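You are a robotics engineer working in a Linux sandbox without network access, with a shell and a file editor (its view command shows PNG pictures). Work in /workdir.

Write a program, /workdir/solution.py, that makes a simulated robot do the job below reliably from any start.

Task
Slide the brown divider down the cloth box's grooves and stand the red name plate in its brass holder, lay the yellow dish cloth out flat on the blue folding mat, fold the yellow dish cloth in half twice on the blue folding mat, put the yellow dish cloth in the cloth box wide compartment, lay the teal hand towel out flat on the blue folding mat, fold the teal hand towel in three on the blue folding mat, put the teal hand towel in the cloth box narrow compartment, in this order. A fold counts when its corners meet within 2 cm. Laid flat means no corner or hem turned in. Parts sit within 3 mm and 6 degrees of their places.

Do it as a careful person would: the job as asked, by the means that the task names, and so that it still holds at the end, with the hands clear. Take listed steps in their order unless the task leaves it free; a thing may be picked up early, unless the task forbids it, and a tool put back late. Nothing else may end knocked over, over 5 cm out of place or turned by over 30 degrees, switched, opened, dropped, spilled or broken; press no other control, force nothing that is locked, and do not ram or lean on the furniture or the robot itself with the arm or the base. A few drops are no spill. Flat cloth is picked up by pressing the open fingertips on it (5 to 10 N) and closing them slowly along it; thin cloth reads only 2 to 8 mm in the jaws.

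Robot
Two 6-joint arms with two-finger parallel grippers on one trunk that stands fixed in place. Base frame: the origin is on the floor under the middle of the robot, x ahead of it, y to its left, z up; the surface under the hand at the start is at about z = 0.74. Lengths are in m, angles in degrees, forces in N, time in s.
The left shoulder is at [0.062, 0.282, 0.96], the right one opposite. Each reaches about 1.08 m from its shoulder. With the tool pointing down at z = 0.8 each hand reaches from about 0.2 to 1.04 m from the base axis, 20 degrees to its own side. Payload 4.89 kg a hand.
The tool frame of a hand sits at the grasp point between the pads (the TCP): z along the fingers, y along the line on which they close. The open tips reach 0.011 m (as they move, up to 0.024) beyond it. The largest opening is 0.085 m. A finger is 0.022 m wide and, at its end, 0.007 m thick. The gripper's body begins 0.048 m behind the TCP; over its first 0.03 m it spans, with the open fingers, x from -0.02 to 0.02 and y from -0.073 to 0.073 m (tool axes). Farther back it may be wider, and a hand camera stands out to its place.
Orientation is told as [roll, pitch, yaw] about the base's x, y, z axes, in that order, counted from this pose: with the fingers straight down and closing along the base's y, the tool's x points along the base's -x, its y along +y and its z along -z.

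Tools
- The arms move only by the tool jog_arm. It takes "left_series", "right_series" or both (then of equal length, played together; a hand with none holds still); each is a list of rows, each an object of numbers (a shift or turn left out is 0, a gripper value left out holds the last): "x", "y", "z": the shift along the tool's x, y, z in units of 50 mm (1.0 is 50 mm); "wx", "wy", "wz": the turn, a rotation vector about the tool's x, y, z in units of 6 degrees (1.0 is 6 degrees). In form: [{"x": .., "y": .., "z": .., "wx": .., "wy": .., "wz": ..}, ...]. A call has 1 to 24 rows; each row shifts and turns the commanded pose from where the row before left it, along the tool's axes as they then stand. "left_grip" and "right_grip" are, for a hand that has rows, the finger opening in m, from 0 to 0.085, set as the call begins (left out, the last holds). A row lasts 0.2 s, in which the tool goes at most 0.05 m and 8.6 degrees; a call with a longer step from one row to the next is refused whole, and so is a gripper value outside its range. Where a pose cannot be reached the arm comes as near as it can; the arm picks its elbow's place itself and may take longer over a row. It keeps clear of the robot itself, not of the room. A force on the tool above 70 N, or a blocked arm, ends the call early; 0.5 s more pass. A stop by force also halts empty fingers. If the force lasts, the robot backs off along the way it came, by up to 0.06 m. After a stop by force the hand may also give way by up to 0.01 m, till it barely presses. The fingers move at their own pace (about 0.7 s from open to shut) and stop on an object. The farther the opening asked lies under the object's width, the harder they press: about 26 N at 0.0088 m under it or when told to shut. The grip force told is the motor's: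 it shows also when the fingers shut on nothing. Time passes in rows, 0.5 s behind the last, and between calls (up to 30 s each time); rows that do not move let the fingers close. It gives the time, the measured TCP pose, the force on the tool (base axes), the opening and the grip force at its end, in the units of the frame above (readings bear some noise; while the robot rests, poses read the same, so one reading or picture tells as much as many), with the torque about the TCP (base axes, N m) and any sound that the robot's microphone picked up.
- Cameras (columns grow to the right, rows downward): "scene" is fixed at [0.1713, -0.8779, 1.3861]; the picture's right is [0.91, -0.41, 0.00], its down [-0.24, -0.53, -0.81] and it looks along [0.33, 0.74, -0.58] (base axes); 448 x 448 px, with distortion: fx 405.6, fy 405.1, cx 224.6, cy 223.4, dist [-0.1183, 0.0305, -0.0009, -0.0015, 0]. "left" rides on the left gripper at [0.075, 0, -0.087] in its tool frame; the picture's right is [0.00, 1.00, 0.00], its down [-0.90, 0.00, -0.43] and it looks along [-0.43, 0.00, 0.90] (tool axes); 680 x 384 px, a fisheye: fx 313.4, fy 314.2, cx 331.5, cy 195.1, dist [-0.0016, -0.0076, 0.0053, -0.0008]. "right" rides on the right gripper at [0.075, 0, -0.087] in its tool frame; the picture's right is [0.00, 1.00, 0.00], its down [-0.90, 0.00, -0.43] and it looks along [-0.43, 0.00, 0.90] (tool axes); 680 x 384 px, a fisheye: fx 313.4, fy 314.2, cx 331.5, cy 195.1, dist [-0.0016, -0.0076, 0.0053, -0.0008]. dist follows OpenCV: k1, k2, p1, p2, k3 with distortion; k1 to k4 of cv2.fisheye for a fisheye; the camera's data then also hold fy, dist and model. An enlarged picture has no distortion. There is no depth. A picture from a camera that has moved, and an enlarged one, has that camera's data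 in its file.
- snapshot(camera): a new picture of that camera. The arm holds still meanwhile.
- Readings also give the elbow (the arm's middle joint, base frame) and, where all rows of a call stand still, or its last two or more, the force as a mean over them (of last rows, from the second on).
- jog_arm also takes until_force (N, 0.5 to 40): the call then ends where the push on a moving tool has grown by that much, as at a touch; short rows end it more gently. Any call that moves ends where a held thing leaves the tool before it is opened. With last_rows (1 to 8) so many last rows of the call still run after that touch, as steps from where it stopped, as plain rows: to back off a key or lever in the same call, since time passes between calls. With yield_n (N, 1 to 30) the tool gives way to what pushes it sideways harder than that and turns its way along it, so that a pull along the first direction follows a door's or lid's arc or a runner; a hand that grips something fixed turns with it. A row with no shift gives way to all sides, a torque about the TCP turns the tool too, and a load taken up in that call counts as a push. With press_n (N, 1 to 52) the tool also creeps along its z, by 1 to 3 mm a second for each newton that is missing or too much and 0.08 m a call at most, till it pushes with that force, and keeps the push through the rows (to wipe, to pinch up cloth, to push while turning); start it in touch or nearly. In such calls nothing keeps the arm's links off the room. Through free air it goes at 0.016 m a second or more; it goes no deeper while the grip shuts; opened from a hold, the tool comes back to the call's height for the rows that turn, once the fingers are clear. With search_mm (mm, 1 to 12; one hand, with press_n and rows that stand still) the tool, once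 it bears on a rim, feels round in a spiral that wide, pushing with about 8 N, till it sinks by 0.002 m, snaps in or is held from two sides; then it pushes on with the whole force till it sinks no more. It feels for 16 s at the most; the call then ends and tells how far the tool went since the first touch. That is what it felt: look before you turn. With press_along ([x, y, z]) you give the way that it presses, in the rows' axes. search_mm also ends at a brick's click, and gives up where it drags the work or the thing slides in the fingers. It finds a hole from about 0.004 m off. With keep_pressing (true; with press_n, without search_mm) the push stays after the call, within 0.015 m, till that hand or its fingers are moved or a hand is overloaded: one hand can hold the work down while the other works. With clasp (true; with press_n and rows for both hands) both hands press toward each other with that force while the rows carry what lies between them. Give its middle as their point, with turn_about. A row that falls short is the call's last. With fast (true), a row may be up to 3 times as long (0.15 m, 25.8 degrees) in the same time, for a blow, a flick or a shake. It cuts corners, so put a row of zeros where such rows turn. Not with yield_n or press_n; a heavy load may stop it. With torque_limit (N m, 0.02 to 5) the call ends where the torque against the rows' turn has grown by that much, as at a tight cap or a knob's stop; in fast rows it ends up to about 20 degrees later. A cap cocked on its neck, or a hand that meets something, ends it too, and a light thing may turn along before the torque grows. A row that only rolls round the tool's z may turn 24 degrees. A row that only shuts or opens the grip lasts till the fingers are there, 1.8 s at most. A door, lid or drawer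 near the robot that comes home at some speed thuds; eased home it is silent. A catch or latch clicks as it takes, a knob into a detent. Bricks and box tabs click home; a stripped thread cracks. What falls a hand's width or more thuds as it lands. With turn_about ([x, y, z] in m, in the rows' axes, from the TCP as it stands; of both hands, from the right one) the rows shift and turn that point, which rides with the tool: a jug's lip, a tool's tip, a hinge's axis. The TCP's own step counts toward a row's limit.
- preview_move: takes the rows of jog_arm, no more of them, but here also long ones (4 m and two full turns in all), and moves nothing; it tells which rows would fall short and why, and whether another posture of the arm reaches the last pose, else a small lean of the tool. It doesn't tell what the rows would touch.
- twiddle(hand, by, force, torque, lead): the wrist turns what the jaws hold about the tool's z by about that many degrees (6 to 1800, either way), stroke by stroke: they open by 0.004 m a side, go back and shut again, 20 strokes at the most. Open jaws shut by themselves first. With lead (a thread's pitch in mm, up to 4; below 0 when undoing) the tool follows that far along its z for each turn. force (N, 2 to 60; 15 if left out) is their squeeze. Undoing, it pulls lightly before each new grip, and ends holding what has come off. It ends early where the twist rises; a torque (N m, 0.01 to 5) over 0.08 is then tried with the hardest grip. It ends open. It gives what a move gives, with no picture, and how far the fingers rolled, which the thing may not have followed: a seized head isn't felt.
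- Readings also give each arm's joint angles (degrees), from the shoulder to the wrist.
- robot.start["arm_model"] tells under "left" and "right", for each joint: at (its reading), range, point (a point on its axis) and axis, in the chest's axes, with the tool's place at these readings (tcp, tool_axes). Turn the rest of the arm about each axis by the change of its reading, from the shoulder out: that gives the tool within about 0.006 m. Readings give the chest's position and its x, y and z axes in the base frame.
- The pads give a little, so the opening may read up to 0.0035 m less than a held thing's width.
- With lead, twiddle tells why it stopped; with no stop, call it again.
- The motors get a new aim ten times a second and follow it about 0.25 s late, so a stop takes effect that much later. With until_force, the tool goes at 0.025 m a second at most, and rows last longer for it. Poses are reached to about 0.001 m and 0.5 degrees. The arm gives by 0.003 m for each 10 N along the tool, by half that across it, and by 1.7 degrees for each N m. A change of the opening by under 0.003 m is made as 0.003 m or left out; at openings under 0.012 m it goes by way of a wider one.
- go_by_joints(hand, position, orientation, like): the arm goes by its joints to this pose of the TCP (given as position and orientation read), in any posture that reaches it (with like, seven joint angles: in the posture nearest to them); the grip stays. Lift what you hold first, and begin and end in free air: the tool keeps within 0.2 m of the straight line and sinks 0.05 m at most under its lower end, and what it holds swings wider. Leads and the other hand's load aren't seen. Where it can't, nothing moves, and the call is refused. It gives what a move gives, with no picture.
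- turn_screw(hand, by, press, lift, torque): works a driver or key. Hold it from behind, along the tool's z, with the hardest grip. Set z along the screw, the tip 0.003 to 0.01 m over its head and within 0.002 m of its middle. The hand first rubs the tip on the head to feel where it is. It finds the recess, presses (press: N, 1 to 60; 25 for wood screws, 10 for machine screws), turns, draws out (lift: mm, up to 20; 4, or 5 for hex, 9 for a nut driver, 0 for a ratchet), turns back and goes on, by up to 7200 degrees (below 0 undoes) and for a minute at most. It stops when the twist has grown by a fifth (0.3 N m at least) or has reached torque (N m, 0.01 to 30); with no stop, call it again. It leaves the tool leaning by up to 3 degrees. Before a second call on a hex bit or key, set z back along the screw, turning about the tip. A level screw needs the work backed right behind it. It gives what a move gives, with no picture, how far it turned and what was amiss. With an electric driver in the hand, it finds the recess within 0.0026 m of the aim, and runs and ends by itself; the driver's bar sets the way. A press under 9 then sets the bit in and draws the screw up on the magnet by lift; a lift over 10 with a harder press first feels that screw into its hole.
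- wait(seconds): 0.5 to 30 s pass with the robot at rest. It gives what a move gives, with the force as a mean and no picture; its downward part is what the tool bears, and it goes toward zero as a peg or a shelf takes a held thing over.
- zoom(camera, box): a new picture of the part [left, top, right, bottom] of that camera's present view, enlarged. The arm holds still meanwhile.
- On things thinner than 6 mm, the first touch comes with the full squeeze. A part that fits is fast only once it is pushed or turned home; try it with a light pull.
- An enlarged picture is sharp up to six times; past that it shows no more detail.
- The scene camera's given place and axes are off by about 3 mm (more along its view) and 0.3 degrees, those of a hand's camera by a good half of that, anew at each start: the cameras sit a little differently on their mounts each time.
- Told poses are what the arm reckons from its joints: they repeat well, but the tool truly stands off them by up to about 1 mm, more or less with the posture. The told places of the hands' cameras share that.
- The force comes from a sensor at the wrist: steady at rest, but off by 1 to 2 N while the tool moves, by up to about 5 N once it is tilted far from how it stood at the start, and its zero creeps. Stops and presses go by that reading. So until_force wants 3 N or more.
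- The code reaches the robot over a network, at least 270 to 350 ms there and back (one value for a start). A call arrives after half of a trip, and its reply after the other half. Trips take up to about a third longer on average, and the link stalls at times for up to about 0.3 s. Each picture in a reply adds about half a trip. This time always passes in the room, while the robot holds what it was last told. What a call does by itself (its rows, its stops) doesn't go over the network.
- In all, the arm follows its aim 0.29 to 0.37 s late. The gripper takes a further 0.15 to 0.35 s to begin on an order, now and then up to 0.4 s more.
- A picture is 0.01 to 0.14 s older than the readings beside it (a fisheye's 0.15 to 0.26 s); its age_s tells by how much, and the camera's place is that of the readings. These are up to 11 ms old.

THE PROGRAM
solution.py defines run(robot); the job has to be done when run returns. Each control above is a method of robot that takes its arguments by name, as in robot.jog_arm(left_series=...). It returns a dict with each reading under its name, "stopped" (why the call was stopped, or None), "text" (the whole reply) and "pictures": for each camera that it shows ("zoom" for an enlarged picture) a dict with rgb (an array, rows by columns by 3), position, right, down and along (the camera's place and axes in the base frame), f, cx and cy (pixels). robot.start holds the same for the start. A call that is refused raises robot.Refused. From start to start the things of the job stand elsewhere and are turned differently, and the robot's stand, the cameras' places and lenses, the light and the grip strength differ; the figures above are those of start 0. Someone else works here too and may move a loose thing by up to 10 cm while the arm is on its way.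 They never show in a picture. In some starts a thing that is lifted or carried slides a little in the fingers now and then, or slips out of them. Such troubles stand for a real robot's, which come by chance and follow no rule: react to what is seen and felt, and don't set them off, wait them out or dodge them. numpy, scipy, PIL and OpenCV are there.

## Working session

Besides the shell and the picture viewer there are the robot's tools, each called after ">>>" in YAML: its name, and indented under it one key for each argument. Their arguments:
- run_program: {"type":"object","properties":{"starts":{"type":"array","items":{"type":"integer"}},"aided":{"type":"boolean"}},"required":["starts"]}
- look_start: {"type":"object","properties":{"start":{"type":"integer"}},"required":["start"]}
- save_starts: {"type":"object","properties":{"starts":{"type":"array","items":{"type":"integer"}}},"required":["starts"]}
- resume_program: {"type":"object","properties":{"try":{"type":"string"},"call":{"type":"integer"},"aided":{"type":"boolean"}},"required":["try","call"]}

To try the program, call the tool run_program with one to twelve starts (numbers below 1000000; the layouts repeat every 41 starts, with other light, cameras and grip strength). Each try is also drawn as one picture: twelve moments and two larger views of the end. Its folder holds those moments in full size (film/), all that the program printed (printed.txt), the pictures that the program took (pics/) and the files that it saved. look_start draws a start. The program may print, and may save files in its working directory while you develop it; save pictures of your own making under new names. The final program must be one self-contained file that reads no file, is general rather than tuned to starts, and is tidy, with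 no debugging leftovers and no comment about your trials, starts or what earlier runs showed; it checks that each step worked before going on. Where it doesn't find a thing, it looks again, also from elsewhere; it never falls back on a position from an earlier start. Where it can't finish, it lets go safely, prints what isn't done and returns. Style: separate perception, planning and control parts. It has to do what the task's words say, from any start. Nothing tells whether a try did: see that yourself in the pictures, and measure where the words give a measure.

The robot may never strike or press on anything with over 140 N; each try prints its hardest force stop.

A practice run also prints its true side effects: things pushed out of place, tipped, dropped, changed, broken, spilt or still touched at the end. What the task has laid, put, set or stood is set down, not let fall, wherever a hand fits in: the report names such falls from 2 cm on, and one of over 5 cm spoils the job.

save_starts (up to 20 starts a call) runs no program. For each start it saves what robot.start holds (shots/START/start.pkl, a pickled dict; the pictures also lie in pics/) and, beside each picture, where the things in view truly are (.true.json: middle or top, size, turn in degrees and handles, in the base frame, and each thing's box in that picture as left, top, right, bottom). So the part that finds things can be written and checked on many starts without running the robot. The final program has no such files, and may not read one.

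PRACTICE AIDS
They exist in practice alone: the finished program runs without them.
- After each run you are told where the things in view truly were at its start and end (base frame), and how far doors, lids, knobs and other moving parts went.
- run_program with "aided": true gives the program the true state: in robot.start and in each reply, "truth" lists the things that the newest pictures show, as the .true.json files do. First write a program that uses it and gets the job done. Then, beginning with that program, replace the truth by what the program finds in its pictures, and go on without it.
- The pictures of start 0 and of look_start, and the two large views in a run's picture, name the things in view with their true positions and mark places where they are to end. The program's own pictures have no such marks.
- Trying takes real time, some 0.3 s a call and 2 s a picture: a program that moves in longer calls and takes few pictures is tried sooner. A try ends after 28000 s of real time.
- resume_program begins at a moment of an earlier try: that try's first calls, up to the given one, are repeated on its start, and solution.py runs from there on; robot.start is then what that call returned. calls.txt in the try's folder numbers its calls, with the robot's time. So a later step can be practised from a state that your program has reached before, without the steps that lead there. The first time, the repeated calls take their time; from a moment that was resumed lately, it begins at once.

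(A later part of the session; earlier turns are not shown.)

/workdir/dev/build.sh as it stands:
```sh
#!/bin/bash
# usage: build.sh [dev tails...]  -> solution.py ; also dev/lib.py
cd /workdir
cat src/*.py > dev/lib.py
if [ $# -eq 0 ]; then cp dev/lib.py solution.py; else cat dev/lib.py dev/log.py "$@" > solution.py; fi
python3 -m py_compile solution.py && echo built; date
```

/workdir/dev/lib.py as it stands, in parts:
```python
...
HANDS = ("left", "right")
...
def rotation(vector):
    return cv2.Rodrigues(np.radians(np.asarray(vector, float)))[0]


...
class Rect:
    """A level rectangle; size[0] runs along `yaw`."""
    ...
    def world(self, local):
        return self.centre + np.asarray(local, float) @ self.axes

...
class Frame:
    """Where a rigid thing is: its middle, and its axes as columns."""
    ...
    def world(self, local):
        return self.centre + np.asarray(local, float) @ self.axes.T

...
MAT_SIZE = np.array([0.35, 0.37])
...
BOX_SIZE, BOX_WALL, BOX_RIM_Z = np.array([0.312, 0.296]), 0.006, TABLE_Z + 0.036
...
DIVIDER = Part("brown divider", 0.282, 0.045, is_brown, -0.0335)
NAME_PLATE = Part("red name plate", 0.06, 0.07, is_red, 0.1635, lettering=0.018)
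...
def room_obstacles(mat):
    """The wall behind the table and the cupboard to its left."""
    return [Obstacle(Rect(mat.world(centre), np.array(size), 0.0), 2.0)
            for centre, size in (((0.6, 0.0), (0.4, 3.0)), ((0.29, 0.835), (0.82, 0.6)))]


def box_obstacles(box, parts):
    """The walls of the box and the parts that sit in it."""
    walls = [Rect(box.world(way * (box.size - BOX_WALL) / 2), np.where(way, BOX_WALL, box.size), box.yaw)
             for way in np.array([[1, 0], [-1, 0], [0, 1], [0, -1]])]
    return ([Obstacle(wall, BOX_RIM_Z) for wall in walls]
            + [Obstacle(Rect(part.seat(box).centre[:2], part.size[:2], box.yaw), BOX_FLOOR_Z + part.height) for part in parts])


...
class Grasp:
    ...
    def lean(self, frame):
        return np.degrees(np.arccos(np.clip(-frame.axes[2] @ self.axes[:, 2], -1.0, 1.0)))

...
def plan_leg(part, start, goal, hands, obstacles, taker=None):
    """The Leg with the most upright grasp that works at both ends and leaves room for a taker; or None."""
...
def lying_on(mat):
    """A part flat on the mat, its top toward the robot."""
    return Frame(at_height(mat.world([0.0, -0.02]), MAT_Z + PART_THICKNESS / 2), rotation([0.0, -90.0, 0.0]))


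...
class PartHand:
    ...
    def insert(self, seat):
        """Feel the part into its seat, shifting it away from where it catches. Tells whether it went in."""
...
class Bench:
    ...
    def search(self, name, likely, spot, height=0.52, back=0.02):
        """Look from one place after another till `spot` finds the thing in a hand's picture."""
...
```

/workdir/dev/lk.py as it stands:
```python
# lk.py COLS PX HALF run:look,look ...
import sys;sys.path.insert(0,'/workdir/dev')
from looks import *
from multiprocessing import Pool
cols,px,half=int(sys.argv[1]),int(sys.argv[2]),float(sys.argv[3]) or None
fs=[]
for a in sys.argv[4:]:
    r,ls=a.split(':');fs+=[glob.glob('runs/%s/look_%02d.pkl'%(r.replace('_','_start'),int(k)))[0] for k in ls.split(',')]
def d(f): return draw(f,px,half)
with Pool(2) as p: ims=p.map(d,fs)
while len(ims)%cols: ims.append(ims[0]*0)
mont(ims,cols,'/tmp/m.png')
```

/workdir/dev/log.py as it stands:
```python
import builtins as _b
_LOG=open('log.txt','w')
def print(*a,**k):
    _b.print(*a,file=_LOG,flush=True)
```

>>> run_program:
  starts: [3,17,35,58,63,22,48,39,37,16,12,0]
  aided: true

```text
start 3: the program ran to its end; ended at 349 s after 166 calls; force stops 0; side effects: none; picture: runs/082_start3/film.png
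truly, at the start (base frame, m): brown divider middle [0.828, -0.113, 0.768], turned -93.0 degrees; red name plate middle [0.888, -0.116, 0.781], turned -93.0 degrees; yellow dish cloth middle [0.572, 0.214, 0.756], its own corners [[0.544, 0.204, 0.741], [0.568, 0.14, 0.741], [0.624, 0.221, 0.741], [0.513, 0.308, 0.741]], 29% lying open; blue folding mat top [0.62, -0.13, 0.742], turned -90.0 degrees; cloth box wide compartment top [0.687, -0.48, 0.746], turned -90.0 degrees; teal hand towel middle [0.795, 0.177, 0.755], its own corners [[0.855, 0.257, 0.754], [0.864, 0.179, 0.741], [0.845, 0.062, 0.747], [0.692, 0.166, 0.741]], 36% lying open; cloth box narrow compartment top [0.533, -0.48, 0.746], turned -90.0 degrees; cloth box middle [0.635, -0.48, 0.758], turned -90.0 degrees; slotted rest middle [0.858, -0.114, 0.749], turned -93.0 degrees
truly, at the end (base frame, m): brown divider middle [0.825, -0.113, 0.768], turned -93.0 degrees; red name plate middle [0.888, -0.116, 0.781], turned -93.0 degrees; yellow dish cloth middle [0.681, -0.496, 0.75], its own corners [[0.61, -0.433, 0.757], [0.61, -0.432, 0.75], [0.609, -0.435, 0.747], [0.619, -0.43, 0.766]], 26% lying open; blue folding mat top [0.62, -0.13, 0.742], turned -90.0 degrees; cloth box wide compartment top [0.688, -0.48, 0.746], turned -90.0 degrees; teal hand towel middle [0.795, 0.177, 0.755], its own corners [[0.855, 0.257, 0.754], [0.864, 0.179, 0.741], [0.845, 0.062, 0.747], [0.692, 0.166, 0.741]], 36% lying open; cloth box narrow compartment top [0.534, -0.48, 0.746], turned -90.0 degrees; cloth box middle [0.635, -0.48, 0.758], turned -90.0 degrees
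truly, parts that move: number thirty-four staff locker door turns from 0 (shut) to 92 (open) degrees: 0 at the start, 0 to 0 on the way, 0 at the end
True

start 17: the program ran to its end; ended at 436 s after 214 calls; force stops 0; side effects: none; picture: runs/082_start17/film.png
truly, at the start (base frame, m): brown divider middle [0.89, -0.248, 0.768], turned -91.0 degrees; red name plate middle [0.95, -0.248, 0.781], turned -91.0 degrees; yellow dish cloth middle [0.609, 0.177, 0.758], its own corners [[0.587, 0.185, 0.741], [0.597, 0.119, 0.741], [0.644, 0.171, 0.741], [0.604, 0.275, 0.742]], 25% lying open; blue folding mat top [0.67, -0.13, 0.742], turned -90.0 degrees; cloth box wide compartment top [0.737, -0.48, 0.746], turned -90.0 degrees; teal hand towel middle [0.86, 0.166, 0.755], its own corners [[0.894, 0.255, 0.765], [0.931, 0.177, 0.741], [0.938, 0.064, 0.741], [0.764, 0.152, 0.741]], 38% lying open; cloth box narrow compartment top [0.583, -0.48, 0.746], turned -90.0 degrees; cloth box middle [0.685, -0.48, 0.758], turned -90.0 degrees
truly, at the end (base frame, m): brown divider middle [0.89, -0.248, 0.768], turned -91.0 degrees; red name plate middle [0.95, -0.248, 0.781], turned -91.0 degrees; yellow dish cloth middle [0.736, -0.51, 0.751], its own corners [[0.672, -0.437, 0.749], [0.674, -0.438, 0.748], [0.672, -0.441, 0.747], [0.674, -0.441, 0.751]], 25% lying open; blue folding mat top [0.67, -0.13, 0.742], turned -90.0 degrees; cloth box wide compartment top [0.737, -0.48, 0.746], turned -90.0 degrees; teal hand towel middle [0.86, 0.166, 0.755], its own corners [[0.894, 0.255, 0.765], [0.931, 0.177, 0.741], [0.938, 0.064, 0.741], [0.764, 0.152, 0.741]], 38% lying open; cloth box narrow compartment top [0.583, -0.48, 0.746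], turned -90.0 degrees; cloth box middle [0.685, -0.48, 0.758], turned -90.0 degrees; slotted rest middle [0.92, -0.248, 0.749], turned -91.0 degrees
truly, parts that move: number thirty-four staff locker door turns from 0 (shut) to 92 (open) degrees: 0 at the start, 0 to 0 on the way, 0 at the end
True

start 35: the program ran to its end; ended at 431 s after 219 calls; force stops 0; side effects: none; picture: runs/082_start35/film.png
truly, at the start (base frame, m): brown divider middle [0.793, -0.173, 0.768], turned -108.0 degrees; red name plate middle [0.85, -0.191, 0.781], turned -108.0 degrees; yellow dish cloth middle [0.455, 0.345, 0.758], its own corners [[0.431, 0.34, 0.742], [0.461, 0.269, 0.746], [0.531, 0.342, 0.741], [0.387, 0.414, 0.742]], 26% lying open; blue folding mat top [0.52, -0.03, 0.742], turned -90.0 degrees; cloth box wide compartment top [0.588, -0.38, 0.746], turned -90.0 degrees; teal hand towel middle [0.675, 0.277, 0.752], its own corners [[0.659, 0.411, 0.741], [0.749, 0.295, 0.741], [0.752, 0.161, 0.745], [0.595, 0.272, 0.741]], 42% lying open; cloth box narrow compartment top [0.434, -0.38, 0.746], turned -90.0 degrees; cloth box middle [0.535, -0.38, 0.758], turned -90.0 degrees; slotted rest middle [0.822, -0.182, 0.749], turned -108.0 degrees
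truly, at the end (base frame, m): brown divider middle [0.793, -0.173, 0.768], turned -108.0 degrees; red name plate middle [0.85, -0.191, 0.781], turned -108.0 degrees; yellow dish cloth middle [0.587, -0.413, 0.754], its own corners [[0.538, -0.351, 0.75], [0.531, -0.354, 0.749], [0.513, -0.334, 0.747], [0.533, -0.352, 0.756]], 25% lying open; blue folding mat top [0.52, -0.03, 0.742], turned -90.0 degrees; cloth box wide compartment top [0.588, -0.38, 0.746], turned -90.0 degrees; teal hand towel middle [0.675, 0.277, 0.752], its own corners [[0.659, 0.411, 0.741], [0.749, 0.295, 0.741], [0.752, 0.161, 0.745], [0.595, 0.272, 0.741]], 42% lying open; cloth box narrow compartment top [0.434, -0.38, 0.746], turned -90.0 degrees; cloth box middle [0.535, -0.38, 0.758], turned -90.0 degrees; slotted rest middle [0.822, -0.182, 0.749], turned -108.0 degrees
truly, parts that move: number thirty-four staff locker door turns from 0 (shut) to 92 (open) degrees: 0 at the start, 0 to 0 on the way, 0 at the end
True

start 58: the program ran to its end; ended at 247 s after 122 calls; force stops 0; side effects: none; picture: runs/082_start58/film.png
truly, at the start (base frame, m): brown divider middle [0.89, -0.248, 0.768], turned -91.0 degrees; red name plate middle [0.95, -0.248, 0.781], turned -91.0 degrees; yellow dish cloth middle [0.609, 0.177, 0.758], its own corners [[0.587, 0.185, 0.741], [0.597, 0.119, 0.741], [0.644, 0.171, 0.741], [0.604, 0.275, 0.742]], 25% lying open; blue folding mat top [0.67, -0.13, 0.742], turned -90.0 degrees; cloth box wide compartment top [0.737, -0.48, 0.746], turned -90.0 degrees; teal hand towel middle [0.86, 0.166, 0.755], its own corners [[0.894, 0.255, 0.765], [0.931, 0.177, 0.741], [0.938, 0.064, 0.741], [0.764, 0.152, 0.741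]], 38% lying open; cloth box narrow compartment top [0.583, -0.48, 0.746], turned -90.0 degrees; cloth box middle [0.685, -0.48, 0.758], turned -90.0 degrees; slotted rest middle [0.92, -0.248, 0.749], turned -91.0 degrees
truly, at the end (base frame, m): brown divider middle [0.89, -0.248, 0.768], turned -91.0 degrees; red name plate middle [0.95, -0.248, 0.781], turned -91.0 degrees; yellow dish cloth middle [0.664, -0.054, 0.745], its own corners [[0.525, 0.013, 0.75], [0.802, 0.012, 0.753], [0.803, 0.008, 0.744], [0.527, 0.0, 0.743]], 50% lying open; blue folding mat top [0.67, -0.13, 0.742], turned -90.0 degrees; cloth box wide compartment top [0.737, -0.48, 0.746], turned -90.0 degrees; teal hand towel middle [0.86, 0.166, 0.755], its own corners [[0.894, 0.255, 0.765], [0.931, 0.177, 0.741], [0.938, 0.064, 0.741], [0.764, 0.152, 0.741]], 38% lying open; cloth box narrow compartment top [0.583, -0.48, 0.746], turned -90.0 degrees

start 63: the program ran to its end; ended at 345 s after 167 calls; force stops 0; side effects: none; picture: runs/082_start63/film.png
truly, at the start (base frame, m): brown divider middle [0.738, -0.037, 0.768], turned -93.0 degrees; red name plate middle [0.798, -0.039, 0.781], turned -93.0 degrees; yellow dish cloth middle [0.486, 0.346, 0.758], its own corners [[0.46, 0.336, 0.741], [0.485, 0.278, 0.744], [0.562, 0.336, 0.741], [0.442, 0.438, 0.745]], 27% lying open; blue folding mat top [0.52, -0.03, 0.742], turned -90.0 degrees; cloth box wide compartment top [0.587, -0.38, 0.746], turned -90.0 degrees; teal hand towel middle [0.693, 0.253, 0.752], its own corners [[0.65, 0.385, 0.741], [0.769, 0.288, 0.741], [0.795, 0.16, 0.747], [0.593, 0.2, 0.741]], 48% lying open; cloth box narrow compartment top [0.433, -0.38, 0.746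], turned -90.0 degrees; slotted rest middle [0.768, -0.038, 0.749], turned -93.0 degrees; cloth box middle [0.535, -0.38, 0.758], turned -90.0 degrees
truly, at the end (base frame, m): brown divider middle [0.738, -0.037, 0.768], turned -93.0 degrees; red name plate middle [0.798, -0.039, 0.781], turned -93.0 degrees; yellow dish cloth middle [0.582, -0.41, 0.751], its own corners [[0.515, -0.347, 0.754], [0.512, -0.338, 0.748], [0.5, -0.354, 0.747], [0.515, -0.348, 0.756]], 27% lying open; blue folding mat top [0.52, -0.03, 0.742], turned -90.0 degrees; cloth box wide compartment top [0.587, -0.38, 0.746], turned -90.0 degrees; teal hand towel middle [0.693, 0.253, 0.752], its own corners [[0.65, 0.385, 0.741], [0.769, 0.288, 0.741], [0.795, 0.16, 0.747], [0.593, 0.2, 0.741]], 48% lying open; cloth box narrow compartment top [0.433, -0.38, 0.746], turned -90.0 degrees; cloth box middle [0.535, -0.38, 0.758], turned -90.0 degrees
truly, parts that move: broom cupboard door turns from 0 (shut) to 108 (open) degrees: 0 at the start, 0 to 0 on the way, 0 at the end; number thirty-four staff locker door turns from 0 (shut) to 92 (open) degrees: 0 at the start, 0 to 0 on the way, 0 at the end
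True

start 22: the program ran to its end; ended at 233 s after 123 calls; force stops 0; side effects: none; picture: runs/082_start22/film.png
truly, at the start (base frame, m): brown divider middle [0.738, -0.037, 0.768], turned -93.0 degrees; red name plate middle [0.798, -0.039, 0.781], turned -93.0 degrees; yellow dish cloth middle [0.486, 0.346, 0.758], its own corners [[0.46, 0.336, 0.741], [0.485, 0.278, 0.744], [0.562, 0.336, 0.741], [0.442, 0.438, 0.745]], 27% lying open; blue folding mat top [0.52, -0.03, 0.742], turned -90.0 degrees; cloth box wide compartment top [0.587, -0.38, 0.746], turned -90.0 degrees; teal hand towel middle [0.693, 0.253, 0.752], its own corners [[0.65, 0.385, 0.741], [0.769, 0.288, 0.741], [0.795, 0.16, 0.747], [0.593, 0.2, 0.741]], 48% lying open; cloth box narrow compartment top [0.433, -0.38, 0.746], turned -90.0 degrees; cloth box middle [0.535, -0.38, 0.758], turned -90.0 degrees
truly, at the end (base frame, m): brown divider middle [0.738, -0.037, 0.768], turned -93.0 degrees; red name plate middle [0.798, -0.039, 0.781], turned -93.0 degrees; yellow dish cloth middle [0.513, 0.043, 0.746], its own corners [[0.386, 0.111, 0.745], [0.653, 0.11, 0.754], [0.647, 0.101, 0.743], [0.369, 0.108, 0.743]], 50% lying open; blue folding mat top [0.52, -0.03, 0.742], turned -90.0 degrees; cloth box wide compartment top [0.587, -0.38, 0.746], turned -90.0 degrees; teal hand towel middle [0.693, 0.253, 0.752], its own corners [[0.65, 0.385, 0.741], [0.769, 0.288, 0.741], [0.795, 0.16, 0.747], [0.593, 0.2, 0.741]], 48% lying open; cloth box narrow compartment top [0.433, -0.38, 0.746], turned -90.0 degrees; cloth box middle [0.535, -0.38, 0.758], turned -90.0 degrees; slotted rest middle [0.768, -0.038, 0.749], turned -93.0 degrees
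truly, parts that move: broom cupboard door turns from 0 (shut) to 108 (open) degrees: 0 at the start, 0 to 0 on the way, 0 at the end

start 48: the program ran to its end; ended at 331 s after 166 calls; force stops 0; side effects: none; picture: runs/082_start48/film.png
truly, at the start (base frame, m): brown divider middle [0.764, -0.137, 0.768], turned -82.0 degrees; red name plate middle [0.823, -0.129, 0.781], turned -82.0 degrees; yellow dish cloth middle [0.465, 0.197, 0.76], its own corners [[0.442, 0.217, 0.741], [0.45, 0.134, 0.741], [0.519, 0.186, 0.741], [0.449, 0.303, 0.741]], 25% lying open; blue folding mat top [0.52, -0.08, 0.742], turned -90.0 degrees; cloth box wide compartment top [0.587, -0.43, 0.746], turned -90.0 degrees; teal hand towel middle [0.685, 0.207, 0.754], its own corners [[0.764, 0.254, 0.779], [0.758, 0.172, 0.741], [0.714, 0.081, 0.743], [0.553, 0.208, 0.741]], 45% lying open; cloth box narrow compartment top [0.433, -0.43, 0.746], turned -90.0 degrees; cloth box middle [0.535, -0.43, 0.758], turned -90.0 degrees; slotted rest middle [0.794, -0.133, 0.749], turned -82.0 degrees
truly, at the end (base frame, m): brown divider middle [0.764, -0.137, 0.768], turned -82.0 degrees; red name plate middle [0.823, -0.129, 0.781], turned -82.0 degrees; yellow dish cloth middle [0.595, -0.456, 0.75], its own corners [[0.54, -0.364, 0.75], [0.536, -0.377, 0.747], [0.532, -0.397, 0.753], [0.532, -0.394, 0.749]], 28% lying open; blue folding mat top [0.52, -0.08, 0.742], turned -90.0 degrees; cloth box wide compartment top [0.588, -0.43, 0.746], turned -90.0 degrees; teal hand towel middle [0.685, 0.207, 0.754], its own corners [[0.764, 0.254, 0.779], [0.758, 0.172, 0.741], [0.714, 0.081, 0.743], [0.553, 0.208, 0.741]], 45% lying open; cloth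 box narrow compartment top [0.434, -0.43, 0.746], turned -90.0 degrees; cloth box middle [0.535, -0.43, 0.758], turned -90.0 degrees; slotted rest middle [0.794, -0.133, 0.749], turned -82.0 degrees
truly, parts that move: number thirty-four staff locker door turns from 0 (shut) to 92 (open) degrees: 0 at the start, 0 to 0 on the way, 0 at the end
True

start 39: the program ran to its end; ended at 300 s after 140 calls; force stops 0; side effects: none; picture: runs/082_start39/film.png
truly, at the start (base frame, m): brown divider middle [0.75, -0.135, 0.768], turned -82.0 degrees; red name plate middle [0.81, -0.127, 0.781], turned -82.0 degrees; yellow dish cloth middle [0.45, 0.318, 0.759], its own corners [[0.428, 0.309, 0.741], [0.441, 0.247, 0.748], [0.521, 0.299, 0.741], [0.418, 0.417, 0.741]], 26% lying open; blue folding mat top [0.52, 0.02, 0.742], turned -90.0 degrees; cloth box wide compartment top [0.587, -0.33, 0.746], turned -90.0 degrees; teal hand towel middle [0.689, 0.327, 0.754], its own corners [[0.752, 0.4, 0.762], [0.758, 0.313, 0.741], [0.727, 0.2, 0.745], [0.569, 0.311, 0.745]], 41% lying open; cloth box narrow compartment top [0.433, -0.33, 0.746], turned -90.0 degrees; cloth box middle [0.535, -0.33, 0.758], turned -90.0 degrees; slotted rest middle [0.78, -0.131, 0.749], turned -82.0 degrees
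truly, at the end (base frame, m): brown divider middle [0.75, -0.135, 0.768], turned -82.0 degrees; red name plate middle [0.81, -0.127, 0.781], turned -82.0 degrees; yellow dish cloth middle [0.434, 0.085, 0.753], its own corners [[0.384, 0.144, 0.782], [0.357, 0.132, 0.764], [0.386, 0.154, 0.75], [0.382, 0.15, 0.745]], 24% lying open; blue folding mat top [0.52, 0.02, 0.742], turned -90.0 degrees; cloth box wide compartment top [0.587, -0.33, 0.746], turned -90.0 degrees; teal hand towel middle [0.689, 0.327, 0.754], its own corners [[0.752, 0.4, 0.762], [0.758, 0.313, 0.741], [0.727, 0.2, 0.745], [0.569, 0.311, 0.745]], 41% lying open; cloth box narrow compartment top [0.433, -0.33, 0.746], turned -90.0 degrees; cloth box middle [0.535, -0.33, 0.758], turned -90.0 degrees; slotted rest middle [0.78, -0.131, 0.749], turned -82.0 degrees

start 37: the program ran to its end; ended at 376 s after 191 calls; force stops 0; side effects: none; picture: runs/082_start37/film.png
truly, at the start (base frame, m): brown divider middle [0.829, -0.148, 0.768], turned -112.0 degrees; red name plate middle [0.885, -0.171, 0.781], turned -112.0 degrees; yellow dish cloth middle [0.519, 0.191, 0.758], its own corners [[0.501, 0.224, 0.741], [0.504, 0.132, 0.741], [0.566, 0.193, 0.741], [0.52, 0.311, 0.747]], 28% lying open; blue folding mat top [0.57, -0.08, 0.742], turned -90.0 degrees; cloth box wide compartment top [0.638, -0.43, 0.746], turned -90.0 degrees; teal hand towel middle [0.728, 0.248, 0.752], its own corners [[0.7, 0.384, 0.741], [0.804, 0.283, 0.741], [0.828, 0.169, 0.748], [0.626, 0.161, 0.743]], 49% lying open; cloth box narrow compartment top [0.484, -0.43, 0.746], turned -90.0 degrees; cloth box middle [0.585, -0.43, 0.758], turned -90.0 degrees; slotted rest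 middle [0.857, -0.16, 0.749], turned -112.0 degrees
truly, at the end (base frame, m): brown divider middle [0.829, -0.148, 0.768], turned -112.0 degrees; red name plate middle [0.885, -0.171, 0.781], turned -112.0 degrees; yellow dish cloth middle [0.628, -0.456, 0.752], its own corners [[0.55, -0.393, 0.751], [0.557, -0.396, 0.747], [0.555, -0.411, 0.747], [0.558, -0.385, 0.751]], 26% lying open; blue folding mat top [0.57, -0.08, 0.742], turned -90.0 degrees; cloth box wide compartment top [0.638, -0.43, 0.746], turned -90.0 degrees; teal hand towel middle [0.728, 0.248, 0.752], its own corners [[0.7, 0.384, 0.741], [0.804, 0.283, 0.741], [0.828, 0.169, 0.748], [0.626, 0.161, 0.743]], 49% lying open; cloth box narrow compartment top [0.484, -0.43, 0.746], turned -90.0 degrees; cloth box middle [0.585, -0.43, 0.758], turned -90.0 degrees; slotted rest middle [0.857, -0.16, 0.749], turned -112.0 degrees
truly, parts that move: number thirty-four staff locker door turns from 0 (shut) to 92 (open) degrees: 0 at the start, 0 to 0 on the way, 0 at the end
True

start 16: the program ran to its end; ended at 357 s after 173 calls; force stops 0; side effects: none; picture: runs/082_start16/film.png
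truly, at the start (base frame, m): brown divider middle [0.796, -0.121, 0.768], turned -85.0 degrees; red name plate middle [0.856, -0.115, 0.781], turned -85.0 degrees; yellow dish cloth middle [0.479, 0.261, 0.76], its own corners [[0.456, 0.268, 0.741], [0.475, 0.191, 0.744], [0.548, 0.264, 0.741], [0.439, 0.358, 0.741]], 25% lying open; blue folding mat top [0.57, -0.03, 0.742], turned -90.0 degrees; cloth box wide compartment top [0.637, -0.38, 0.746], turned -90.0 degrees; teal hand towel middle [0.75, 0.245, 0.751], its own corners [[0.802, 0.373, 0.741], [0.844, 0.238, 0.741], [0.794, 0.113, 0.741], [0.612, 0.24, 0.741]], 54% lying open; cloth box narrow compartment top [0.483, -0.38, 0.746], turned -90.0 degrees; cloth box middle [0.585, -0.38, 0.758], turned -90.0 degrees; slotted rest middle [0.826, -0.118, 0.749], turned -85.0 degrees
truly, at the end (base frame, m): brown divider middle [0.796, -0.121, 0.768], turned -85.0 degrees; red name plate middle [0.856, -0.115, 0.781], turned -85.0 degrees; yellow dish cloth middle [0.632, -0.403, 0.75], its own corners [[0.569, -0.336, 0.756], [0.563, -0.333, 0.747], [0.558, -0.339, 0.747], [0.57, -0.339, 0.764]], 26% lying open; blue folding mat top [0.57, -0.03, 0.742], turned -90.0 degrees; cloth box wide compartment top [0.638, -0.38, 0.746], turned -90.0 degrees; teal hand towel middle [0.75, 0.245, 0.751], its own corners [[0.802, 0.373, 0.741], [0.844, 0.238, 0.741], [0.794, 0.113, 0.741], [0.612, 0.24, 0.741]], 54% lying open; cloth box narrow compartment top [0.484, -0.38, 0.746], turned -90.0 degrees; cloth box middle [0.585, -0.38, 0.758], turned -90.0 degrees; slotted rest middle [0.826, -0.118, 0.749], turned -85.0 degrees
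truly, parts that move: number thirty-four staff locker door turns from 0 (shut) to 92 (open) degrees: 0 at the start, 0 to 0 on the way, 0 at the end
True

start 12: the program ran to its end; ended at 342 s after 165 calls; force stops 0; side effects: none; picture: runs/082_start12/film.png
truly, at the start (base frame, m): brown divider middle [0.808, -0.116, 0.768], turned -100.0 degrees; red name plate middle [0.867, -0.126, 0.781], turned -100.0 degrees; yellow dish cloth middle [0.509, 0.216, 0.758], its own corners [[0.483, 0.225, 0.741], [0.497, 0.145, 0.743], [0.55, 0.218, 0.741], [0.48, 0.315, 0.741]], 27% lying open; blue folding mat top [0.57, -0.13, 0.742], turned -90.0 degrees; cloth box wide compartment top [0.638, -0.48, 0.746], turned -90.0 degrees; teal hand towel middle [0.75, 0.147, 0.752], its own corners [[0.802, 0.275, 0.741], [0.84, 0.135, 0.741], [0.791, 0.028, 0.742], [0.613, 0.142, 0.743]], 51% lying open; cloth box narrow compartment top [0.484, -0.48, 0.746], turned -90.0 degrees; cloth box middle [0.585, -0.48, 0.758], turned -90.0 degrees
truly, at the end (base frame, m): brown divider middle [0.808, -0.116, 0.768], turned -100.0 degrees; red name plate middle [0.867, -0.126, 0.781], turned -100.0 degrees; yellow dish cloth middle [0.632, -0.504, 0.751], its own corners [[0.578, -0.431, 0.751], [0.559, -0.436, 0.747], [0.551, -0.444, 0.747], [0.573, -0.436, 0.756]], 27% lying open; blue folding mat top [0.57, -0.13, 0.742], turned -90.0 degrees; cloth box wide compartment top [0.638, -0.48, 0.746], turned -90.0 degrees; teal hand towel middle [0.75, 0.147, 0.752], its own corners [[0.802, 0.275, 0.741], [0.84, 0.135, 0.741], [0.791, 0.028, 0.742], [0.613, 0.142, 0.743]], 51% lying open; cloth box narrow compartment top [0.484, -0.48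, 0.746], turned -90.0 degrees; cloth box middle [0.585, -0.48, 0.758], turned -90.0 degrees
truly, parts that move: number thirty-four staff locker door turns from 0 (shut) to 92 (open) degrees: 0 at the start, 0 to 0 on the way, 0 at the end
True

start 0: the program ran to its end; ended at 419 s after 206 calls; force stops 0; side effects: none; picture: runs/082_start0/film.png
truly, at the start (base frame, m): brown divider middle [0.751, -0.1, 0.768], turned -98.0 degrees; red name plate middle [0.81, -0.108, 0.781], turned -98.0 degrees; yellow dish cloth middle [0.49, 0.266, 0.76], its own corners [[0.451, 0.293, 0.741], [0.48, 0.198, 0.747], [0.558, 0.242, 0.741], [0.505, 0.369, 0.741]], 23% lying open; blue folding mat top [0.52, -0.03, 0.742], turned -90.0 degrees; cloth box wide compartment top [0.587, -0.38, 0.746], turned -90.0 degrees; teal hand towel middle [0.691, 0.291, 0.754], its own corners [[0.685, 0.426, 0.741], [0.767, 0.296, 0.741], [0.752, 0.17, 0.747], [0.609, 0.3, 0.741]], 43% lying open; cloth box narrow compartment top [0.433, -0.38, 0.746], turned -90.0 degrees; cloth box middle [0.535, -0.38, 0.758], turned -90.0 degrees; slotted rest middle [0.781, -0.104, 0.749], turned -98.0 degrees
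truly, at the end (base frame, m): brown divider middle [0.751, -0.1, 0.768], turned -98.0 degrees; red name plate middle [0.81, -0.108, 0.781], turned -98.0 degrees; yellow dish cloth middle [0.586, -0.41, 0.75], its own corners [[0.526, -0.354, 0.752], [0.516, -0.333, 0.754], [0.515, -0.33, 0.756], [0.529, -0.352, 0.751]], 29% lying open; blue folding mat top [0.52, -0.03, 0.742], turned -90.0 degrees; cloth box wide compartment top [0.587, -0.38, 0.746], turned -90.0 degrees; teal hand towel middle [0.691, 0.291, 0.754], its own corners [[0.685, 0.426, 0.741], [0.767, 0.296, 0.741], [0.752, 0.17, 0.747], [0.609, 0.3, 0.741]], 43% lying open; cloth box narrow compartment top [0.433, -0.38, 0.746], turned -90.0 degrees; cloth box middle [0.535, -0.38, 0.758], turned -90.0 degrees; slotted rest middle [0.781, -0.104, 0.749], turned -98.0 degrees
truly, parts that move: number thirty-four staff locker door turns from 0 (shut) to 92 (open) degrees: 0 at the start, 0 to 0 on the way, 0 at the end
True
```

```bash
cd /workdir; dev/build.sh; cat > /tmp/u.py <<'EOF'
import glob,re,ast,sys,numpy as np
for p in sorted(glob.glob('runs/%s_start*'%sys.argv[1])):
    N='';on=False;print(p)
    for l in open(p+'/log.txt'):
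        if l.startswith('RISE'): R=l
        if l.startswith('NOTE'): N+=l[4:16].rstrip()
        if l.startswith('LOOK'):
            a=float(re.search(r'area ([\d.]+)',l)[1]);on=on or 'FLIP' in N
            if on and a<.4:
                C=np.array(ast.literal_eval(re.search(r'sd \[.*?\] (.*)',l)[1])[0])*1000;D=C[:,None]-C
                print(' ',l.split()[1],'xy%2.0f z%2.0f 3d%2.0f'%(np.linalg.norm(D[...,:2],axis=2).max(),np.ptp(C[:,2]),np.linalg.norm(D,axis=2).max()),' '.join('%d,%d,%d'%tuple(c) for c in (C-C[C[:,2].argmin()]).round()),R[R.index('peak'):R.index('gap')],l[l.index('len'):l.index('sd')].replace('. ',','),N)
            N=''
EOF
python3 /tmp/u.py 082
```

```text
built
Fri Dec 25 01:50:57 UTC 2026
runs/082_start0
  6 xy 7 z10 3d11 0,0,0 0,-3,9 -5,2,10 -2,-4,6 peak [7, 15, 15, 20]  len [140,145,139,143.] cd [3,1,3,2.]   FLIP l5.9 l3.7
  7 xy37 z 2 3d37 0,0,0 -14,31,2 -18,32,0 -2,-1,1 peak [2, 19, 18, 8]  len [161,150,147,159.] cd [17, 8, 4, 6.]   BRUSH
  8 xy26 z 5 3d27 -3,-2,1 -13,19,3 -14,22,5 0,0,0 peak [19, 25, 5, 9]  len [133,156,156,150.] cd [ 1,11,12, 3.]   TURN22 r5.9
runs/082_start12
  4 xy 7 z15 3d16 2,4,2 -2,-1,11 4,3,15 0,0,0 peak [10, 17, 18, 17]  len [141,142,139,141.] cd [1,2,2,4.]   FLIP l6.7 l2.3
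  5 xy 6 z13 3d14 2,4,2 -3,0,10 2,4,13 0,0,0 peak [9, 16, 18, 14]  len [140,142,141,143.] cd [0,2,2,3.]   BRUSH
  6 xy30 z 9 3d30 19,5,4 0,0,0 -8,-8,0 14,0,9 peak [21, 24, 13, 8]  len [132,139,165,140.] cd [ 1, 4,16,10.]   TURN30 r11.5
runs/082_start16
  5 xy 6 z16 3d16 -2,-1,4 -2,0,16 -1,-6,15 0,0,0 peak [8, 15, 19, 15]  len [140,143,138,142.] cd [2,2,3,1.]   FLIP l7.2 l2.4
  6 xy 4 z12 3d13 -2,-1,2 -3,1,12 -3,-3,12 0,0,0 peak [9, 17, 21, 12]  len [139,142,138,141.] cd [2,2,2,1.]   BRUSH
  7 xy12 z17 3d21 6,-3,9 0,0,0 -5,-6,0 7,-6,17 peak [19, 15, 12, 15]  len [134,139,151,142.] cd [ 2, 1,12, 9.]   TURN22 r11.2
runs/082_start17
  7 xy24 z11 3d25 0,0,0 -2,-5,4 9,4,11 22,-1,0 peak [23, 14, 24, 11]  len [140,141,136,141.] cd [5,3,7,6.]   FLIP l6.5 l2.3
  8 xy24 z10 3d25 0,0,0 -2,-4,4 8,5,10 22,-1,0 peak [25, 16, 25, 15]  len [140,139,135,142.] cd [4,4,6,8.]   BRUSH
  9 xy 4 z 4 3d 5 0,4,2 2,3,1 0,0,0 2,0,4 peak [27, 19, 9, 9]  len [130,140,144,135.] cd [2,7,4,2.]   TURN22 r3.6
runs/082_start22
runs/082_start3
  4 xy10 z15 3d18 2,1,1 -4,-6,7 6,-8,15 0,0,0 peak [7, 19, 20, 16]  len [138,142,139,141.] cd [1,3,3,6.]   FLIP l8.7 l2.5
  5 xy10 z 5 3d11 0,2,1 -5,-5,3 -3,-8,5 0,0,0 peak [6, 19, 20, 10]  len [139,140,138,142.] cd [1,4,3,4.]   BRUSH
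  6 xy11 z19 3d22 1,2,10 1,3,3 0,0,0 10,5,19 peak [21, 15, 13, 19]  len [139,139,143,140.] cd [4,4,2,8.]   TURN14 r4.8
runs/082_start35
  6 xy 5 z25 3d26 -2,-1,16 -5,-1,25 -3,4,25 0,0,0 peak [15, 15, 15, 25]  len [139,140,141,142.] cd [5,2,2,3.]   FLIP l10.5 l2.4
  7 xy43 z 0 3d43 0,0,0 -6,6,0 -17,35,0 8,0,0 peak [11, 41, 21, 3]  len [118,144,152,172.] cd [19, 1, 6, 3.]   BRUSH
  8 xy30 z 9 3d30 25,-17,3 18,-20,2 0,0,0 20,-18,9 peak [24, 24, 16, 1]  len [142,131,137,150.] cd [7,5,6,4.]   TURN14 r6.5
runs/082_start37
  5 xy10 z 9 3d13 1,3,1 -1,4,4 7,7,9 0,0,0 peak [11, 15, 15, 12]  len [141,141,139,146.] cd [6,1,1,4.]   FLIP l6.4 l2.4
  6 xy10 z 9 3d13 1,3,1 -1,4,4 7,7,9 0,0,0 peak [12, 18, 18, 12]  len [139,140,139,145.] cd [6,0,2,4.]   BRUSH
  7 xy26 z 4 3d26 -7,3,4 0,0,0 -2,-15,0 1,11,4 peak [21, 28, 15, 6]  len [128,135,149,144.] cd [2,5,8,8.]   TURN14 r4.0
runs/082_start39
  5 xy36 z37 3d39 2,-6,37 -25,-18,19 4,4,5 0,0,0 peak [17, 17, 20, 36]  len [106,145,149,134.] cd [-3, 3, 7,18.]   FLIP l6.5 l3.2
runs/082_start48
  4 xy10 z18 3d18 -1,2,17 1,3,18 0,0,0 8,-3,10 peak [12, 12, 15, 60]  len [143,143,142,141.] cd [1,2,4,3.]   FLIP l6.1 l2.3
  5 xy21 z 9 3d23 -12,16,1 -9,19,9 0,0,0 -1,5,2 peak [12, 16, 20, 11]  len [151,139,140,157.] cd [15, 0, 1, 2.]   BRUSH
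  6 xy34 z 6 3d34 4,13,3 0,0,0 -4,-20,6 -4,-17,2 peak [16, 18, 11, 4]  len [139,144,142,159.] cd [3,3,4,6.]   TURN22 r9.5
runs/082_start58
runs/082_start63
  4 xy15 z10 3d15 0,0,0 1,5,8 6,7,10 14,4,2 peak [12, 15, 21, 12]  len [141,142,139,142.] cd [ 3, 3, 3,-0.]   FLIP l6.4 l2.4
  5 xy16 z 8 3d16 0,0,0 1,5,4 6,7,8 15,4,0 peak [13, 16, 21, 9]  len [141,142,140,142.] cd [3,3,2,1.]   BRUSH
  6 xy20 z 9 3d20 15,7,7 12,16,1 0,0,0 15,6,9 peak [24, 15, 20, 12]  len [131,135,159,146.] cd [ 1, 4, 9,16.]   TURN30 r7.2
```

```bash
cd /workdir; python3 dev/f2l.py runs/082_* runs/080_* | cut -c1-190; python3 dev/lk.py 4 380 0.16 082_58:3,4 082_22:3,4 082_39:4,5 080_101:7 080_107:5 080_100:5,14 082_48:4 080_111:21 2>&1 | tail -2; cat > /tmp/p.py <<'EOF'
import sys;sys.path.insert(0,'/workdir/dev')
from lib import *
m=Rect(np.array([.57,-.08]),MAT_SIZE,0.);b=Rect(m.world([.0065,-.35]),BOX_SIZE,0.);ob=room_obstacles(m)+box_obstacles(b,[DIVIDER])
for dx,dy in ((0,0),(0,-.01),(0,-.03),(-.02,0),(-.04,-.07)):
  for yaw in (90,-90):
    f=Frame(np.array([.684+dx,-.357+dy,.749]),rotation([0,0,yaw])@rotation([0,90,0]))
    l=plan_leg(NAME_PLATE,f,lying_on(m),HANDS,ob);print(dx,dy,yaw,l and (l.grasp.hand,round(l.grasp.lean(f)),l.grasp.width))
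EOF
timeout 60 python3 /tmp/p.py; grep -n "def compartment" -A10 src/*.py
```

```text
080_start100  3 far  -1.1/ 1.5/ 0/ 4 -0.3/ 2.0/-2/ 6  1.1/ 2.9/-4/ 6  1.4/ 3.1/-2/ 4  2.1/ 4.1/-2/ 5 l3.6 !PINCH FLIP
080_start106  6 far  -0.6/ 1.7/-0/ 5  0.2/ 2.2/-1/ 5  1.5/ 2.6/-1/ 7  2.1/ 3.4/-3/ 5  2.2/ 3.7/-2/ 6 l3.9 !PINCH foldBAD
080_start106 13 far  -1.4/ 1.7/-0/ 6 -0.4/ 1.9/-2/ 7  0.8/ 3.0/-2/ 6  1.3/ 3.4/-3/ 4  1.7/ 3.6/-3/ 4 l3.9 !PINCH FLIP
080_start106 14 near -0.8/ 1.5/ 0/ 2 -0.2/ 2.3/-1/ 3  0.8/ 2.8/-4/ 8  1.0/ 3.1/-3/ 7  2.2/ 4.2/ 1/11 l3.1 !PINCH FLIP
080_start106 15 far  -1.4/ 1.8/ 0/ 5 -0.1/ 2.0/-2/ 6  0.6/ 2.7/-2/ 6  1.1/ 3.6/-1/ 7  1.9/ 3.7/-2/ 6 l4.3 !PINCH foldBAD
080_start111  3 far  -1.6/ 1.8/ 0/ 4 -0.6/ 2.2/-2/ 6  0.5/ 2.6/-3/ 6  1.0/ 3.5/-3/ 6  1.5/ 3.7/-3/ 6 l3.2 !PINCH FLIP
080_start111  4 near -1.7/ 1.9/-1/ 5 -0.6/ 2.0/-2/ 7  0.6/ 2.9/-4/ 7  1.1/ 3.3/-3/ 5  2.2/ 3.9/-3/ 8 l3.5 !PINCH foldBAD
082_start22   3 far  -1.7/ 1.8/ 0/ 5 -0.6/ 2.2/-1/ 7  0.4/ 2.8/-1/ 7  0.9/ 3.4/-1/ 7  1.6/ 3.7/-3/ 6 l4.4 !PINCH Q284
082_start58   3 far  -1.4/ 1.8/ 0/ 6 -0.5/ 2.2/ 1/ 8  0.7/ 2.8/-1/ 7  1.3/ 3.3/-2/ 3  1.6/ 4.0/ 0/ 6 l4.4 !PINCH Q278
080_start101 22 far  -1.4/ 1.8/ 0/ 4 -0.3/ 2.0/-0/ 7  0.4/ 2.6/-3/ 7  1.0/ 3.3/-2/ 5  1.6/ 4.2/-3/ 5 l6.3 3.0 3.0 l3.7 TOP
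080_start106 21 far  -1.1/ 1.6/-0/ 4 -0.3/ 2.1/-2/ 6  0.6/ 2.9/-3/ 5  1.1/ 3.1/-2/ 4  1.9/ 3.7/-4/ 5 l8.2 3.1 3.5 l2.3 foldOK
080_start101  6 far  -1.2/ 1.7/-0/ 5 -0.4/ 2.1/-2/ 6  0.4/ 2.6/-3/ 6  1.1/ 3.1/-3/ 6  1.3/ 4.4/ 1/ 8 l6.3 3.3 3.3 l1.5 foldBAD
080_start107  4 far  -1.4/ 1.7/-0/ 5  0.0/ 2.0/-2/ 6  0.6/ 2.8/ 1/ 8  1.2/ 3.5/-1/ 6  1.8/ 3.5/-2/ 4 l4.8 3.6 3.6 l3.6 foldBAD
082_start3    3 far  -1.9/ 1.8/ 0/ 8 -0.8/ 2.0/-2/ 8  0.4/ 2.7/-4/ 6  1.0/ 3.4/-2/ 5  1.2/ 4.1/-2/ 5 l8.7 3.6 3.9 l2.5 Q18
080_start111 20 far  -1.6/ 1.8/ 1/ 4 -0.2/ 2.3/ 1/ 6  0.5/ 2.6/-2/ 6  1.3/ 3.3/-2/ 6  1.6/ 4.0/ 2/ 6 l4.5 4.0 4.0 l3.5 foldBAD
080_start108  4 far  -1.1/ 2.0/ 1/ 4 -0.3/ 2.3/ 0/ 6  0.7/ 2.5/-2/ 7  1.3/ 3.4/-2/ 5  1.9/ 3.9/-2/ 5 l4.7 4.3 4.7 l2.8 foldOK
082_start39   4 far  -0.3/ 1.8/ 1/ 6  1.0/ 2.0/-2/ 4  1.7/ 2.6/-4/ 7  2.2/ 3.2/-4/ 6  2.9/ 4.1/-1/ 6 l6.5 4.4 4.4 l3.2 Q39
082_start17   6 far  -1.4/ 1.6/-1/ 5 -0.4/ 2.2/-3/ 6  0.5/ 2.6/-3/ 6  1.1/ 3.4/-3/ 6  1.7/ 3.9/-3/ 6 l6.5 4.7 4.7 l2.3 Q25
080_start100  4 near -1.3/ 1.6/-1/ 4  0.0/ 2.4/-2/ 6  1.0/ 2.6/-3/ 6  1.2/ 3.6/-2/ 7  2.1/ 3.9/-3/ 6 l8.8 4.8 4.8 l2.4 foldBAD
082_start48   3 far  -1.9/ 1.7/-0/ 6 -0.8/ 2.0/-3/ 6  0.0/ 2.5/-4/ 7  0.5/ 3.4/-5/ 5  0.9/ 3.9/-4/ 6 l6.1 4.9 4.9 l2.3 Q18
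082_start0    5 far  -1.0/ 2.0/ 0/ 3 -0.1/ 1.9/-2/ 6  0.8/ 2.4/-3/ 7  1.5/ 3.4/-4/ 6  1.8/ 4.0/-4/ 6 l5.9 5.2 5.2 l3.7 Q11
080_start103  8 far  -1.6/ 1.6/-1/ 5 -0.8/ 2.2/-2/ 6  0.1/ 2.6/-4/ 5  0.7/ 3.3/-4/ 6  1.2/ 3.9/-3/ 6 l6.8 5.6 5.6 l2.4 foldOK
080_start104  3 far  -1.4/ 1.6/-0/ 5 -0.3/ 2.0/-3/ 5  0.6/ 2.5/-4/ 6  1.2/ 3.5/-4/ 5  1.6/ 4.2/-4/ 5 l6.4 5.9 6.4 l2.5 foldOK
082_start37   4 far  -1.2/ 1.4/-1/ 5 -0.3/ 2.1/-2/ 6  0.5/ 2.7/-4/ 7  1.3/ 3.5/-2/ 8  1.6/ 3.8/-3/ 6 l6.4 6.0 6.4 l2.4 Q13
082_start63   3 far  -1.5/ 1.9/-0/ 5 -0.5/ 1.8/-2/ 4  0.6/ 2.6/-5/ 8  1.1/ 3.4/-3/ 6  1.8/ 4.0/-4/ 8 l6.4 6.0 6.0 l2.4 Q15
082_start12   3 far  -1.2/ 1.7/ 0/ 6  0.2/ 2.0/-2/ 6  1.2/ 2.7/-3/ 7  1.9/ 3.3/-4/ 6  2.2/ 4.0/-4/ 5 l6.7 6.3 6.3 l2.3 Q16
082_start16   4 far  -1.2/ 1.7/ 0/ 4 -0.4/ 1.7/-1/ 7  0.5/ 2.8/-4/ 6  1.3/ 3.6/-2/ 4  2.0/ 3.9/-3/ 5 l7.2 6.7 6.7 l2.4 Q16
080_start110  8 far  -1.1/ 1.7/-0/ 3  0.2/ 2.4/ 0/ 6  1.0/ 2.9/-0/ 7  1.5/ 2.9/-2/ 6  1.9/ 4.2/-2/ 5 l7.2 6.8 6.8 l2.4 foldOK
080_start102  5 far  -2.3/ 1.8/-1/ 6 -1.2/ 2.2/-2/ 5 -0.3/ 2.4/-4/ 7  0.4/ 3.6/-4/ 5  0.7/ 4.0/-2/ 7 l9.2 8.5 8.5 l2.2 TOP
080_start109 12 far  -2.0/ 1.8/-0/ 5 -0.8/ 2.3/-0/ 6  0.1/ 2.6/-3/ 5  0.7/ 3.4/-2/ 6  1.3/ 3.7/-3/ 7 l9.5 8.7 8.7 l2.5 TOP
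080_start107 15 far  -1.4/ 1.8/ 1/ 5 -0.4/ 2.1/-0/ 7  0.8/ 2.6/-2/ 5  1.2/ 3.4/-2/ 5  1.7/ 3.8/-3/ 6 l8.8 8.8 8.8 l2.7 foldOK
080_start102 16 far  -2.4/ 1.7/-1/ 6 -1.1/ 1.8/-5/ 5 -0.2/ 2.6/-5/ 6  0.2/ 3.6/-4/ 5  0.7/ 4.0/-3/ 6 l9.6 9.2 9.6 l3.3 foldOK
082_start35   5 far  -1.3/ 1.8/ 1/ 4 -0.3/ 2.2/-1/ 8  0.6/ 2.4/-3/ 6  1.2/ 3.5/-1/ 6  1.6/ 3.9/-3/ 5 l10.5 9.9 9.9 l2.4 Q26
080_start100 13 far  -1.0/ 1.6/ 0/ 5 -0.2/ 2.1/-1/ 6  0.9/ 2.6/-1/ 7  1.4/ 3.4/-3/ 6  2.0/ 3.9/-2/ 5 l10.4 10.4 10.4 l2.8 foldBAD
0 0 90 None
0 0 -90 ('right', 0, np.float64(0.07))
0 -0.01 90 None
0 -0.01 -90 ('right', 0, np.float64(0.07))
0 -0.03 90 ('right', 0, np.float64(0.07))
0 -0.03 -90 ('right', 0, np.float64(0.07))
-0.02 0 90 None
-0.02 0 -90 ('right', 0, np.float64(0.07))
-0.04 -0.07 90 ('right', 0, np.float64(0.06))
-0.04 -0.07 -90 ('right', 0, np.float64(0.06))
src/13_parts.py:45:def compartment(box, wide):
src/13_parts.py-46-    """The floor of the box on one side of the divider."""
src/13_parts.py-47-    sign = 1.0 if wide else -1.0
src/13_parts.py-48-    ends = DIVIDER.seat_offset + sign * PART_THICKNESS / 2, sign * (BOX_SIZE[0] / 2 - BOX_WALL)
src/13_parts.py-49-    return Rect(box.world([np.mean(ends), 0.0]), np.array([np.ptp(ends), BOX_SIZE[1] - 2 * BOX_WALL]), box.yaw)
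src/13_parts.py-50-
src/13_parts.py-51-
src/13_parts.py-52-def spot_box(picture, mat):
src/13_parts.py-53-    """The box's rim, roughly; or None."""
src/13_parts.py-54-    table = table_top(mat)
src/13_parts.py-55-    raster = Raster(table.corners(), 0.003)
```

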